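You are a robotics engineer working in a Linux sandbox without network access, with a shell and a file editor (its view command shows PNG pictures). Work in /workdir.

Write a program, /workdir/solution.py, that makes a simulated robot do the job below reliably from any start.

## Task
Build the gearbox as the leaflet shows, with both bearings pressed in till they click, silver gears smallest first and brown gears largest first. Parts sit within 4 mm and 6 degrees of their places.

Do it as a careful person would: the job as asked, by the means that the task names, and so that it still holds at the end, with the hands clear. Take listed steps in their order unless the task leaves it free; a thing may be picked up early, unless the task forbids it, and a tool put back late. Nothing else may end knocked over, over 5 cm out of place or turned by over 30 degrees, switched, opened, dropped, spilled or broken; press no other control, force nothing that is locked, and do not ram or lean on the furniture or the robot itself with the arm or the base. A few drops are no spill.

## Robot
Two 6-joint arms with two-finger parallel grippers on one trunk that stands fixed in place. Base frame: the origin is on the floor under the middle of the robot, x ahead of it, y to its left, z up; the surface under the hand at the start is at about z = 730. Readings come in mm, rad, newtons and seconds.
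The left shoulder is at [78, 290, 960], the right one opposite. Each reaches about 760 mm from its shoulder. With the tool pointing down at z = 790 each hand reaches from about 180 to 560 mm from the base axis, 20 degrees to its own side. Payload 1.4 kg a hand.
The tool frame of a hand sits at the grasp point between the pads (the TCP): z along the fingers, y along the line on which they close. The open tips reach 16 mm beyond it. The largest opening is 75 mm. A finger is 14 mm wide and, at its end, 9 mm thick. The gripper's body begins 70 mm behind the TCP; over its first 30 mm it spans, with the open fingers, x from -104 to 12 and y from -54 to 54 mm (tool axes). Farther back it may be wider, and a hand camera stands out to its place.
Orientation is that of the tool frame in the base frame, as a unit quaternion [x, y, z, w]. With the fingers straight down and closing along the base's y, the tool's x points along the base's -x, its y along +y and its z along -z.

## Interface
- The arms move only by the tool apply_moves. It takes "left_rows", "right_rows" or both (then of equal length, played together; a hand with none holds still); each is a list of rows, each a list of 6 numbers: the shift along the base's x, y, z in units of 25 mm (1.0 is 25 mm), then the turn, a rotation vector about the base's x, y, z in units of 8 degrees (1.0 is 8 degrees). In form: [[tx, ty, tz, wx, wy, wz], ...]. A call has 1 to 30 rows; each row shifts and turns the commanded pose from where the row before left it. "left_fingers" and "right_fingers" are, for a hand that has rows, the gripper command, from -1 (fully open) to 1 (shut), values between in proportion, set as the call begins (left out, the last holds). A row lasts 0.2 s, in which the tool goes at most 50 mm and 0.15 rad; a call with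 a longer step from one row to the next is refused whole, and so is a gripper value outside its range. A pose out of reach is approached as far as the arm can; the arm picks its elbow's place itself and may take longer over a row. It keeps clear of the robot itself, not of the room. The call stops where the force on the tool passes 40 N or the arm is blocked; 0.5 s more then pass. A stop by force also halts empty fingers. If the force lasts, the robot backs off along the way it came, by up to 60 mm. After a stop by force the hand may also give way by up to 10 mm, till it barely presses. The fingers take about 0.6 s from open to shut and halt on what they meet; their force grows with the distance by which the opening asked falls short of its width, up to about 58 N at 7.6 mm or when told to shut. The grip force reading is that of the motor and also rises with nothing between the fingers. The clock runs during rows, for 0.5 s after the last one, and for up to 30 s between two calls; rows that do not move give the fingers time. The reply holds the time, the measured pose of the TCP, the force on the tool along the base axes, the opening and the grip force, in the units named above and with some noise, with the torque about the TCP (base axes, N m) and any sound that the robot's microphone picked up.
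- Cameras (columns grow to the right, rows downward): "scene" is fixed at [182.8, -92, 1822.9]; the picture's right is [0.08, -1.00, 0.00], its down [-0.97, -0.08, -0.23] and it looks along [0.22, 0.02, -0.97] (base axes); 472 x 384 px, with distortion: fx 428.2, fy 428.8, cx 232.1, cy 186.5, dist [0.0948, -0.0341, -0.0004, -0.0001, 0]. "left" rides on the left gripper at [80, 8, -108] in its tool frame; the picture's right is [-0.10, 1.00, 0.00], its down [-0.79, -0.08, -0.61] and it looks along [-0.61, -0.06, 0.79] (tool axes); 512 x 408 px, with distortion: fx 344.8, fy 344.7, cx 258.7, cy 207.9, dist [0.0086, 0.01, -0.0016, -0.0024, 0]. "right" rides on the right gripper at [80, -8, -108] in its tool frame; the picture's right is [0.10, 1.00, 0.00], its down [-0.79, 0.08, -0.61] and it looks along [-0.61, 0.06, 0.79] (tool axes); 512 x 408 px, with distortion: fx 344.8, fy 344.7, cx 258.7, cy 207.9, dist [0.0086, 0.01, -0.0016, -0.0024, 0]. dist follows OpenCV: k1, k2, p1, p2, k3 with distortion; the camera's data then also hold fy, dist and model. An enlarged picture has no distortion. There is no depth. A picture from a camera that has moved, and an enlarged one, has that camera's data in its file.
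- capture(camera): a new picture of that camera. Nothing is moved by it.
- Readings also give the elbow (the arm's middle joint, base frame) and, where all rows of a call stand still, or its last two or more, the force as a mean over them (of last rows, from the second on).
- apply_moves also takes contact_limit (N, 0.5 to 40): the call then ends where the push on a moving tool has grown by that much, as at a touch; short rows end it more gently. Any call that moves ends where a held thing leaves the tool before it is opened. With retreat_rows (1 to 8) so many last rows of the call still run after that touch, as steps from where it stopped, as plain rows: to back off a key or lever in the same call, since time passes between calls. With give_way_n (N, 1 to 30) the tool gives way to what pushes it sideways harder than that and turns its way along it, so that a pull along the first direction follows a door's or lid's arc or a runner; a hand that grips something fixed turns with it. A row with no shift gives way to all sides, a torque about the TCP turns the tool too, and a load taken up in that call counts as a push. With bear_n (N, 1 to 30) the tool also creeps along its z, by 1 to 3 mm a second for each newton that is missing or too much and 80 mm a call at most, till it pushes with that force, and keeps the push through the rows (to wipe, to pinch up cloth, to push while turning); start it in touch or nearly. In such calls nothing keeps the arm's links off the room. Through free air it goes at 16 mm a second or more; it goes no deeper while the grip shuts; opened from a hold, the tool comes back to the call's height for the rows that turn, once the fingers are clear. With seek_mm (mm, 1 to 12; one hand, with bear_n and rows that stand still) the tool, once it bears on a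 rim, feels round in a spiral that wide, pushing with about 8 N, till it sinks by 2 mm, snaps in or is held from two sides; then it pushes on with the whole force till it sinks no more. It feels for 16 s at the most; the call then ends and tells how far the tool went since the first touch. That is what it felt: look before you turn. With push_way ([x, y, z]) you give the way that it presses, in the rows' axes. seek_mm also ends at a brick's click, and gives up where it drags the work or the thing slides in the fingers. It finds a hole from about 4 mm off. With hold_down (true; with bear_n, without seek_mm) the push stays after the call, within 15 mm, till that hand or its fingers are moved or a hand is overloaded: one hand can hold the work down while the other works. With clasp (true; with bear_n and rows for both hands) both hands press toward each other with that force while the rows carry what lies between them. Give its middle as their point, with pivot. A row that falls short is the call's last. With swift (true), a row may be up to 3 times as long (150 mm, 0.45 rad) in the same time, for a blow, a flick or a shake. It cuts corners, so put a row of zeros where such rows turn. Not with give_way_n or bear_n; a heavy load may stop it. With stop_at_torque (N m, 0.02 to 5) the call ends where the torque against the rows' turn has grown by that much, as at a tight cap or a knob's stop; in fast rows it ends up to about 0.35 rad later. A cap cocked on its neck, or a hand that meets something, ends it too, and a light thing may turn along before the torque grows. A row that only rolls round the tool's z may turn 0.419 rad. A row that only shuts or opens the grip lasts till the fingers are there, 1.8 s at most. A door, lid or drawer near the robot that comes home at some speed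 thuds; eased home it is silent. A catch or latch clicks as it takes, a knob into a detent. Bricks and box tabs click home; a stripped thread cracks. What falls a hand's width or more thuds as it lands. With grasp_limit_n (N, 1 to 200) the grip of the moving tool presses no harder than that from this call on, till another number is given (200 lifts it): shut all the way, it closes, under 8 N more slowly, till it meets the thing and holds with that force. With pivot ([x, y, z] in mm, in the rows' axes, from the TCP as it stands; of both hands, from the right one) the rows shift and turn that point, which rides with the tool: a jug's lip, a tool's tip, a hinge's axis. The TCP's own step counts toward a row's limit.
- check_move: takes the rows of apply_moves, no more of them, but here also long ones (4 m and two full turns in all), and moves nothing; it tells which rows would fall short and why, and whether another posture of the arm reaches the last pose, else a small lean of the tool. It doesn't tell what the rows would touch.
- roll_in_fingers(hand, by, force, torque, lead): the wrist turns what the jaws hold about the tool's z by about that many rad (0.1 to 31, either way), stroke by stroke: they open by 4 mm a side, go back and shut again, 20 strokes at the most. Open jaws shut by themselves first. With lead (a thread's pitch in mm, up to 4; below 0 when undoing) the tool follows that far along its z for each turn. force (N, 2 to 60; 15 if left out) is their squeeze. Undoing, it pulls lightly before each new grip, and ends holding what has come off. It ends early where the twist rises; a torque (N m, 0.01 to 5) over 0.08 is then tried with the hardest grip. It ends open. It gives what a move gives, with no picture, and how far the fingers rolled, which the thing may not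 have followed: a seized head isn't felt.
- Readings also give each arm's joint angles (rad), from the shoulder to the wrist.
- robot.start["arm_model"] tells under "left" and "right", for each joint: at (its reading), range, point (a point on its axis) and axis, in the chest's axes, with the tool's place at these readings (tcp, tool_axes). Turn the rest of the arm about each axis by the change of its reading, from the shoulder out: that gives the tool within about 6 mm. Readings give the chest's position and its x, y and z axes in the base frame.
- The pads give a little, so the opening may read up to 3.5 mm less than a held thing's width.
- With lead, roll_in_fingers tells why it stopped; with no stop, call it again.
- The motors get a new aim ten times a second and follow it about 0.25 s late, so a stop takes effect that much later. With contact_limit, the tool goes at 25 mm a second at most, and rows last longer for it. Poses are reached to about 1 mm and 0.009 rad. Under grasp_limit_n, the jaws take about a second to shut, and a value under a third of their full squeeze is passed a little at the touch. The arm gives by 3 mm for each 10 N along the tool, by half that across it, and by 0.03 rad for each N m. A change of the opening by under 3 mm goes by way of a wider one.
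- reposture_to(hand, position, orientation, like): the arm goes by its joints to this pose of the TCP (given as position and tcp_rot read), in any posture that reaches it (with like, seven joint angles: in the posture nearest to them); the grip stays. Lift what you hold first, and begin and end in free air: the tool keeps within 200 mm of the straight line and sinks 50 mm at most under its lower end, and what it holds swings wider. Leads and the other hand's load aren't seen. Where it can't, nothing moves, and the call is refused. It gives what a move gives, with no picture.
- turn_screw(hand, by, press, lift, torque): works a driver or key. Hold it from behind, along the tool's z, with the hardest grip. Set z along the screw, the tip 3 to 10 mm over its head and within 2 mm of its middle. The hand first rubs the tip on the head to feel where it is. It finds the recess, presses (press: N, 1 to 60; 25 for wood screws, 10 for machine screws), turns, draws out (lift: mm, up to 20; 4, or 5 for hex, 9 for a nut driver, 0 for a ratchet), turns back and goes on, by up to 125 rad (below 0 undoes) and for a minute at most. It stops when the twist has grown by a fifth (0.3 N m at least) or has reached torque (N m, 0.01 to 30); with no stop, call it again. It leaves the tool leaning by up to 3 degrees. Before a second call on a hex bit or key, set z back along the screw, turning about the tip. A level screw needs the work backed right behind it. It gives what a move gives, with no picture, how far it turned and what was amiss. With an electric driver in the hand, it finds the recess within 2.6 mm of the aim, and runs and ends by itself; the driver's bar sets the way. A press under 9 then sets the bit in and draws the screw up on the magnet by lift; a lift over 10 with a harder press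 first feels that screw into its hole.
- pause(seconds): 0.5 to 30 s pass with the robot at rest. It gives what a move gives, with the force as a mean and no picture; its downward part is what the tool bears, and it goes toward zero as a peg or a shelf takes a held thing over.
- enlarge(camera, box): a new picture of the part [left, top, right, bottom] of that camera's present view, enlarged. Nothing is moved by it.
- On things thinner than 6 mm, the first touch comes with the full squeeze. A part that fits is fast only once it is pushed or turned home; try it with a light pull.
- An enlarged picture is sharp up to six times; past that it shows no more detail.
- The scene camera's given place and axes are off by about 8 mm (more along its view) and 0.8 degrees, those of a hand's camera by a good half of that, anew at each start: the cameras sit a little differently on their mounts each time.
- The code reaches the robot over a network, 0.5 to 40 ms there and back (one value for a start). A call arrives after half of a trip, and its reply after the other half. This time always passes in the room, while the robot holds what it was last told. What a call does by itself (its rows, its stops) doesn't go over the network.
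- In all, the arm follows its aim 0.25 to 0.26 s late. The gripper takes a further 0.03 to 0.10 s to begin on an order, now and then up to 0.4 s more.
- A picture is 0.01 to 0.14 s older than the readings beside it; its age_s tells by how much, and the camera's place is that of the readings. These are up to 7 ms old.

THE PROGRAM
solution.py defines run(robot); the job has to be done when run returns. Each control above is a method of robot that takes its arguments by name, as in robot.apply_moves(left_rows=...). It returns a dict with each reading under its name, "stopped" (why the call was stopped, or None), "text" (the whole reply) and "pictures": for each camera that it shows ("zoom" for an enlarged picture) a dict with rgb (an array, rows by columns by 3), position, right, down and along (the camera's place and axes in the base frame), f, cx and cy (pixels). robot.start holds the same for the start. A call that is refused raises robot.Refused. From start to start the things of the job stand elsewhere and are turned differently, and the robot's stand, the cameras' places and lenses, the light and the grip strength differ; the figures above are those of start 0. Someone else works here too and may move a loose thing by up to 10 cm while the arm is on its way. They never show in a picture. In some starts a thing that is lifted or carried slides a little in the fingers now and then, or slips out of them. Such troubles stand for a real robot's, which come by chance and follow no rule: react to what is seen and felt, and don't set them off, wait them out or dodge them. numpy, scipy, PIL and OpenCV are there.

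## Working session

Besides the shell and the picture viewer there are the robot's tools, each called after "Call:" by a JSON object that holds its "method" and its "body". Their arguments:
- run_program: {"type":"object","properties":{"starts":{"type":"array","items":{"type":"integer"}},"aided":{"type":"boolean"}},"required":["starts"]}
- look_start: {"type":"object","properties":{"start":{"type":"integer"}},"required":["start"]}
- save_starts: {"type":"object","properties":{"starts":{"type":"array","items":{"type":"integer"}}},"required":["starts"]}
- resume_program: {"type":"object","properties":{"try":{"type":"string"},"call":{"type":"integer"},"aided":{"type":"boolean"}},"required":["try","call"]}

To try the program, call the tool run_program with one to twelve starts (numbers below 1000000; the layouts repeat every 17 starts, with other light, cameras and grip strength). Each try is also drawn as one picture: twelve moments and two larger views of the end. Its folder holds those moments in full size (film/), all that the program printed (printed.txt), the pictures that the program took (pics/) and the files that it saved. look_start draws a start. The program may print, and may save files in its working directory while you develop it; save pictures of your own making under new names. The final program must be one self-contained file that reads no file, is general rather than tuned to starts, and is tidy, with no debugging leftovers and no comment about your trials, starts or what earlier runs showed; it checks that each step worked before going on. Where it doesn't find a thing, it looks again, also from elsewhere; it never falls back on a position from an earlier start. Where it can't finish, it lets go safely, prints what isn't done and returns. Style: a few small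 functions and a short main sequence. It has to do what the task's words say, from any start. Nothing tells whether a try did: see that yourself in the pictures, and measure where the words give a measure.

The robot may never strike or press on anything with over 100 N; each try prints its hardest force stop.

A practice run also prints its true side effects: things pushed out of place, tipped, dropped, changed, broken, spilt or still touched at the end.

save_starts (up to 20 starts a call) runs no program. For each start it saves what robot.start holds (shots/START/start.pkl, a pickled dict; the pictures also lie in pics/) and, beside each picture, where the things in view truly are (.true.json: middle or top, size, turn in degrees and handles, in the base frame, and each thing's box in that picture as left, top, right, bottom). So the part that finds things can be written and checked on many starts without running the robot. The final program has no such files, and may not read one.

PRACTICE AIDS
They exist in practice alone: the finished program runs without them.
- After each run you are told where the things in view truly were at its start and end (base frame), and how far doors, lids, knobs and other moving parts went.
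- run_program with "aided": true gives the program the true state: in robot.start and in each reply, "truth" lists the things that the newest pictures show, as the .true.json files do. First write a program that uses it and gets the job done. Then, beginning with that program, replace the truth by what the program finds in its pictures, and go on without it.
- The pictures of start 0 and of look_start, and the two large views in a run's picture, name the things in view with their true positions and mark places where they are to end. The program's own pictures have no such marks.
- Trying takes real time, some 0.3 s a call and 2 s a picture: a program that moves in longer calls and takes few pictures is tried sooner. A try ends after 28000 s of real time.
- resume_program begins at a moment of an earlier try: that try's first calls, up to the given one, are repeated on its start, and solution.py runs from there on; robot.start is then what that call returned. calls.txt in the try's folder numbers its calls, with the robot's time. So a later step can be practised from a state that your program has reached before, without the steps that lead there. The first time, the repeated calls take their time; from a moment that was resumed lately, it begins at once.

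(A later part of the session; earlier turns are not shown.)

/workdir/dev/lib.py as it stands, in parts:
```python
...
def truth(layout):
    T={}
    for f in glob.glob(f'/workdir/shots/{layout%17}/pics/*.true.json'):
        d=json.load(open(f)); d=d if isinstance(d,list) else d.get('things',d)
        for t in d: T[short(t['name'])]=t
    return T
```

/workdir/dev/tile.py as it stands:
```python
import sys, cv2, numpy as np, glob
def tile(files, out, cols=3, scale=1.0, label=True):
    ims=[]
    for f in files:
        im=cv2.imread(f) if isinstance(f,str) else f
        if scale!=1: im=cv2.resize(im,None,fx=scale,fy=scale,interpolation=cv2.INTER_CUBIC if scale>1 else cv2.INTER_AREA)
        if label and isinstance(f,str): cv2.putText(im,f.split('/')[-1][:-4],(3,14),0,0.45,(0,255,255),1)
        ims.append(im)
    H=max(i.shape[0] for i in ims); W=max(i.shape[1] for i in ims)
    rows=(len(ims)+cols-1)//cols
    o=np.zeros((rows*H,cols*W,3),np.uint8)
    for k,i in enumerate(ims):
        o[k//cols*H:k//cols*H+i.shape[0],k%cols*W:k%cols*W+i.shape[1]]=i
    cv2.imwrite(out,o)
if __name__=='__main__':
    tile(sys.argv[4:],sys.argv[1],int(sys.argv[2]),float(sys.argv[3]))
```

```bash
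cd /workdir && cat runs/014_start0/out.txt; echo; cat runs/014_start11/out.txt
```

```text
direct cmd [0.05 1.8  0.  ] true-cmd [-1.39 -0.58 -2.01] read-cmd [ 0.48  0.66 -2.53] rot [ 0.73  0.73 -0.17] 0.79
direct cmd [-1.38  3.6   0.  ] true-cmd [-2.71  0.76 -3.55] read-cmd [-0.    1.74 -4.03] rot [ 0.84  0.97 -0.25] 0.76
direct cmd [-2.13  3.29  0.  ] true-cmd [-1.92  1.09 -4.61] read-cmd [ 0.03  1.74 -4.31] rot [ 0.76  0.92 -0.28] 0.81
direct cmd [-0.82  2.93  0.  ] true-cmd [-1.73 -0.32 -3.08] read-cmd [ 0.21  0.35 -4.26] rot [ 0.47  0.53 -0.25] 0.80
direct cmd [-0.62  1.04  0.  ] true-cmd [-0.69  0.33 -1.81] read-cmd [ 1.09  1.11 -2.26] rot [ 0.23  0.28 -0.24] 0.83
direct cmd [0.39 1.19 0.  ] true-cmd [ 0.44 -2.06 -0.06] read-cmd [ 1.23 -0.15 -1.33] rot [-0.11 -0.06 -0.23] 0.82
updown cmd [-0.29  2.34  0.  ] true-cmd [-3.21  1.33  0.67] read-cmd [-1.02  2.93 -0.88] rot [ 0.63  0.71 -0.28] 0.81
updown cmd [-1.07  2.16  0.  ] true-cmd [-2.05  1.    2.65] read-cmd [-0.65  0.85  2.51] rot [ 0.44  0.49 -0.27] 0.80
updown cmd [-2.54  1.77  0.  ] true-cmd [-0.85  0.9   3.86] read-cmd [-0.26  1.62  3.94] rot [ 0.43  0.52 -0.37] 0.80
updown cmd [-3.72  0.82  0.  ] true-cmd [0.12 1.64 3.79] read-cmd [0.85 2.72 1.97] rot [ 0.43  0.56 -0.41] 0.78
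updown cmd [-2.72 -0.06  0.  ] true-cmd [-1.43  1.57  1.51] read-cmd [-0.24  1.76  0.88] rot [ 0.57  0.65 -0.53] 0.78
updown cmd [-2.78  1.86  0.  ] true-cmd [-2.94  1.07  1.65] read-cmd [-1.27  0.62  0.67] rot [ 0.65  0.75 -0.55] 0.78
diag cmd [-0.93  2.76  0.  ] true-cmd [-2.8   2.81  1.45] read-cmd [-2.55  2.17  0.56] rot [ 0.61  0.82 -0.33] 0.81
diag cmd [-0.77  1.87  0.  ] true-cmd [-1.89  2.91  2.74] read-cmd [-0.9   2.59  1.52] rot [ 0.5   0.63 -0.35] 0.78
diag cmd [-2.13  3.75  0.  ] true-cmd [-0.89  2.19  1.5 ] read-cmd [1.02 2.62 1.04] rot [ 0.39  0.6  -0.39] 0.79
diag cmd [-2.06  2.21  0.  ] true-cmd [-0.81  1.78  3.3 ] read-cmd [-0.39  1.79  1.98] rot [ 0.4   0.51 -0.52] 0.81
diag cmd [-1.57  3.32  0.  ] true-cmd [-2.19  3.28  2.39] read-cmd [-1.06  3.44  0.35] rot [ 0.67  0.9  -0.47] 0.79
diag cmd [-1.12  4.99  0.  ] true-cmd [-0.05  2.98  3.41] read-cmd [1.84 3.24 2.45] rot [ 0.46  0.71 -0.35] 0.80
down15 cmd [ -1.12   4.99 -15.  ] true-cmd [-0.08  1.76  1.98] read-cmd [0.81 1.12 1.71] rot [ 0.3   0.56 -0.49] 0.78
up15 cmd [-1.12  4.99  0.  ] true-cmd [ 0.95  0.55 -7.31] read-cmd [ 1.02  0.66 -5.99] rot [ 0.11  0.31 -0.46] 0.80
dither cmd [-2.96  5.1  -0.  ] true-cmd [-3.34  2.19 -1.7 ] read-cmd [-0.93  1.87 -1.88] rot [ 0.57  0.88 -0.67] 0.75
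dither cmd [-3.12  3.35 -0.  ] true-cmd [-1.33  0.75 -0.3 ] read-cmd [ 0.28  2.59 -0.57] rot [ 0.23  0.42 -0.48] 0.80
dither cmd [-2.56  4.76 -0.  ] true-cmd [-1.9   2.04 -0.12] read-cmd [-1.07  1.87 -0.4 ] rot [ 0.41  0.72 -0.43] 0.79
dither cmd [-2.18  3.8  -0.  ] true-cmd [-1.98  0.44  1.6 ] read-cmd [0.49 2.75 0.62] rot [ 0.32  0.53 -0.58] 0.80
dither cmd [-0.82  3.84 -0.  ] true-cmd [-3.02  2.03  0.14] read-cmd [-2.18  2.81 -0.33] rot [ 0.57  0.85 -0.42] 0.80
dither cmd [-0.78  4.85 -0.  ] true-cmd [-1.51 -0.1   2.38] read-cmd [-0.63  1.23  2.64] rot [ 0.24  0.48 -0.43] 0.80
down15 cmd [ -0.78   4.85 -15.  ] true-cmd [-2.39  1.26  3.86] read-cmd [0.02 2.43 3.64] rot [ 0.37  0.65 -0.43] 0.82
rest cmd [ -0.78   4.85 -15.  ] true-cmd [-2.02  1.09  3.09] read-cmd [0.03 2.28 3.18] rot [ 0.3   0.63 -0.41] 0.80
rest cmd [ -0.78   4.85 -15.  ] true-cmd [-2.13  1.34  2.72] read-cmd [-0.61  1.63  0.97] rot [ 0.33  0.67 -0.42] 0.82

direct cmd [0.05 1.8  0.  ] true-cmd [-3.82  2.39 -6.64] read-cmd [-3.04  3.48 -5.77] rot [-9.72 -6.21 17.23] 0.78
direct cmd [-1.38  3.6   0.  ] true-cmd [-2.49  0.94 -0.51] read-cmd [-4.35  3.84 -4.23] rot [-10.15  -6.53  17.19] 0.75
direct cmd [-2.13  3.29  0.  ] true-cmd [-0.77  0.42 -3.64] read-cmd [-2.8   2.45 -4.17] rot [-10.22  -6.55  17.19] 0.76
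direct cmd [-0.82  2.93  0.  ] true-cmd [ 1.13 -2.71  1.68] read-cmd [-0.28 -0.52  0.14] rot [-11.42  -7.39  17.19] 0.75
direct cmd [-0.62  1.04  0.  ] true-cmd [ 1.49 -1.49  0.83] read-cmd [-0.59 -0.35  0.46] rot [-11.43  -7.44  17.19] 0.77
direct cmd [0.39 1.19 0.  ] true-cmd [ 1.23 -2.31 -0.13] read-cmd [-0.08 -2.33  0.73] rot [-11.68  -7.58  17.19] 0.75
updown cmd [-0.29  2.34  0.  ] true-cmd [-4.06  2.97 -6.22] read-cmd [-1.12  1.14 -2.55] rot [-9.55 -6.06 17.2 ] 0.76
updown cmd [-1.07  2.16  0.  ] true-cmd [-3.57  3.35 -7.14] read-cmd [-6.33  4.23 -5.  ] rot [-9.37 -5.97 17.19] 0.77
updown cmd [-2.54  1.77  0.  ] true-cmd [-4.2   5.83 -8.92] read-cmd [-5.76  5.81 -6.45] rot [-8.71 -5.5  17.18] 0.79
updown cmd [-3.72  0.82  0.  ] true-cmd [-1.61  3.57 -2.03] read-cmd [-5.41  2.71 -3.97] rot [-9.8  -6.24 17.03] 0.76
updown cmd [-2.72 -0.06  0.  ] true-cmd [ 2.2  -1.67  4.44] read-cmd [-0.1  -4.08  5.41] rot [-11.81  -7.67  16.96] 0.76
updown cmd [-2.78  1.86  0.  ] true-cmd [-3.03  2.18  1.83] read-cmd [-4.47  3.04 -0.45] rot [-10.12  -6.45  16.96] 0.77
diag cmd [-0.93  2.76  0.  ] true-cmd [-0.61 -0.62  9.22] read-cmd [-1.06 -0.2   9.9 ] rot [-11.49  -7.48  17.08] 0.77
diag cmd [-0.77  1.87  0.  ] true-cmd [ 0.14  1.87 11.87] read-cmd [-0.08  4.53 10.16] rot [-11.63  -7.55  17.08] 0.77
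diag cmd [-2.13  3.75  0.  ] true-cmd [-14.06  31.91   4.66] read-cmd [-7.73 12.61  5.41] rot [-14.    -6.03  16.35] 0.41
diag cmd [-2.06  2.21  0.  ] true-cmd [-5.18 13.37  1.96] read-cmd [-7.09 12.57  6.31] rot [-8.37 -5.15 16.83] 0.76
diag cmd [-1.57  3.32  0.  ] true-cmd [-1.46 10.6  14.29] read-cmd [-4.36 12.07 10.23] rot [-10.07  -6.38  16.98] 0.76
diag cmd [-1.12  4.99  0.  ] true-cmd [-0.72  8.67 14.42] read-cmd [-4.37 10.32  8.41] rot [-10.4   -6.58  16.92] 0.77
down15 cmd [ -1.12   4.99 -15.  ] true-cmd [-0.62  8.54  7.4 ] read-cmd [-3.28  9.11  7.43] rot [-9.87 -6.19 16.9 ] 0.74
up15 cmd [-1.12  4.99  0.  ] true-cmd [ 4.51  2.23 14.26] read-cmd [-0.95  5.8  13.27] rot [-12.02  -7.77  16.82] 0.75
dither cmd [-2.96  5.1  -0.  ] true-cmd [0.3  5.15 9.61] read-cmd [-2.52  6.95  8.15] rot [-10.48  -6.59  16.6 ] 0.74
dither cmd [-3.12  3.35 -0.  ] true-cmd [ 1.69  3.72 13.47] read-cmd [-0.44  5.23 12.85] rot [-11.31  -7.2   16.46] 0.76
dither cmd [-2.56  4.76 -0.  ] true-cmd [ 2.64  4.59 15.28] read-cmd [-0.06  6.61 13.56] rot [-11.36  -7.28  16.75] 0.74
dither cmd [-2.18  3.8  -0.  ] true-cmd [-1.84  8.16  8.3 ] read-cmd [-4.68 10.86  7.53] rot [-9.91 -6.16 16.63] 0.76
dither cmd [-0.82  3.84 -0.  ] true-cmd [ 1.01  5.17 11.21] read-cmd [-1.85  8.04 10.69] rot [-10.97  -6.96  16.74] 0.75
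dither cmd [-0.78  4.85 -0.  ] true-cmd [-0.79  4.99 14.91] read-cmd [-2.31  6.31 14.75] rot [-10.95  -6.95  16.64] 0.75
down15 cmd [ -0.78   4.85 -15.  ] true-cmd [-2.59  7.09  9.53] read-cmd [-3.38  9.65  8.77] rot [-9.89 -6.12 16.65] 0.75
rest cmd [ -0.78   4.85 -15.  ] true-cmd [-1.68  6.31  9.3 ] read-cmd [-3.58  8.66  9.35] rot [-10.14  -6.31  16.65] 0.76
rest cmd [ -0.78   4.85 -15.  ] true-cmd [-1.53  6.36  9.66] read-cmd [-3.56  8.74  9.59] rot [-10.15  -6.31  16.66] 0.78
```

```bash
cd /workdir/dev && cat truths.py; python3 - <<'E'
from lib import *
for s in range(17):
    T=truth(s); tr=T.get('long gear tray'); b=T.get('shaft block'); l=T.get('gearbox leaflet')
    f=lambda t: '-' if t is None else f"{np.round(t['centre']).astype(int)} {np.round(t['size']).astype(int)} y{t['yaw']:.0f} t{t.get('tilt',0)}"
    print(s,'tray',f(tr),'block',f(b),'leaf',f(l))
print(T.keys()); print(l)
E
```

```text
import json
names=set()
for s in range(17):
    T={}
    for c in ('scene','left','right'):
        for t in json.load(open(f'shots/{s}/pics/000_{c}.true.json'))['things']:
            T[t['name']]=t
    print('---',s)
    out=[]
    for n in sorted(T):
        t=T[n]; names.add(n)
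        if any(k in n for k in('gear','bearing','shaft')):
            out.append(f"{n.replace(' gear','').replace('red-sealed ','')[:14]}:{[int(x) for x in t['centre']]}"+(f" yaw{int(t['yaw'])}" if 'bridge' in n or t['tilt'] else '')+(f" TILT{t['tilt']}" if t['tilt'] else ''))
    print('; '.join(out))
print(names)
0 tray - block [376 202 742] [124 160  24] y-91 t0 leaf -
1 tray [ 560 -120  735] [540 115  10] y-89 t0 block [375 103 742] [124 160  24] y-90 t0 leaf -
2 tray [495  95 735] [540 115  10] y-90 t0 block [304 337 742] [124 160  24] y-98 t0 leaf -
3 tray - block - leaf -
4 tray - block [329 238 742] [124 160  24] y-90 t0 leaf -
5 tray [498 -71 735] [540 115  10] y-89 t0 block - leaf -
6 tray [571  20 735] [540 115  10] y-88 t0 block [375 203 742] [124 160  24] y-90 t0 leaf -
7 tray [ 606 -108  735] [540 115  10] y-87 t0 block [425 153 742] [124 160  24] y-90 t0 leaf -
8 tray - block [425 153 742] [124 160  24] y-90 t0 leaf -
9 tray [571 -38 735] [540 115  10] y-91 t0 block [375 153 742] [124 160  24] y-90 t0 leaf -
10 tray - block - leaf -
11 tray [ 645 -105  735] [540 115  10] y-90 t0 block [444 103 742] [124 160  24] y-94 t0 leaf -
12 tray - block [375 203 742] [124 160  24] y-90 t0 leaf -
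13 tray [596 -55 735] [540 115  10] y-90 t0 block [417 182 742] [124 160  24] y-100 t0 leaf -
14 tray [509 -81 735] [540 115  10] y-88 t0 block [325 153 742] [124 160  24] y-90 t0 leaf [731  38 863] [420 193 265] y-89 t0
15 tray [552   6 735] [540 115  10] y-88 t0 block [375 203 742] [124 160  24] y-90 t0 leaf -
16 tray [ 495 -105  735] [540 115  10] y-90 t0 block [325 103 742] [124 160  24] y-90 t0 leaf -
dict_keys(['silver shaft', 'small silver gear', 'medium silver gear', 'large silver gear', 'brown shaft', 'large brown gear', 'medium brown gear', 'small brown gear', 'bridge', 'small bearing', 'large bearing', 'shaft block', 'long gear tray', 'black spring cap', 'cork clutch disc'])
None
```

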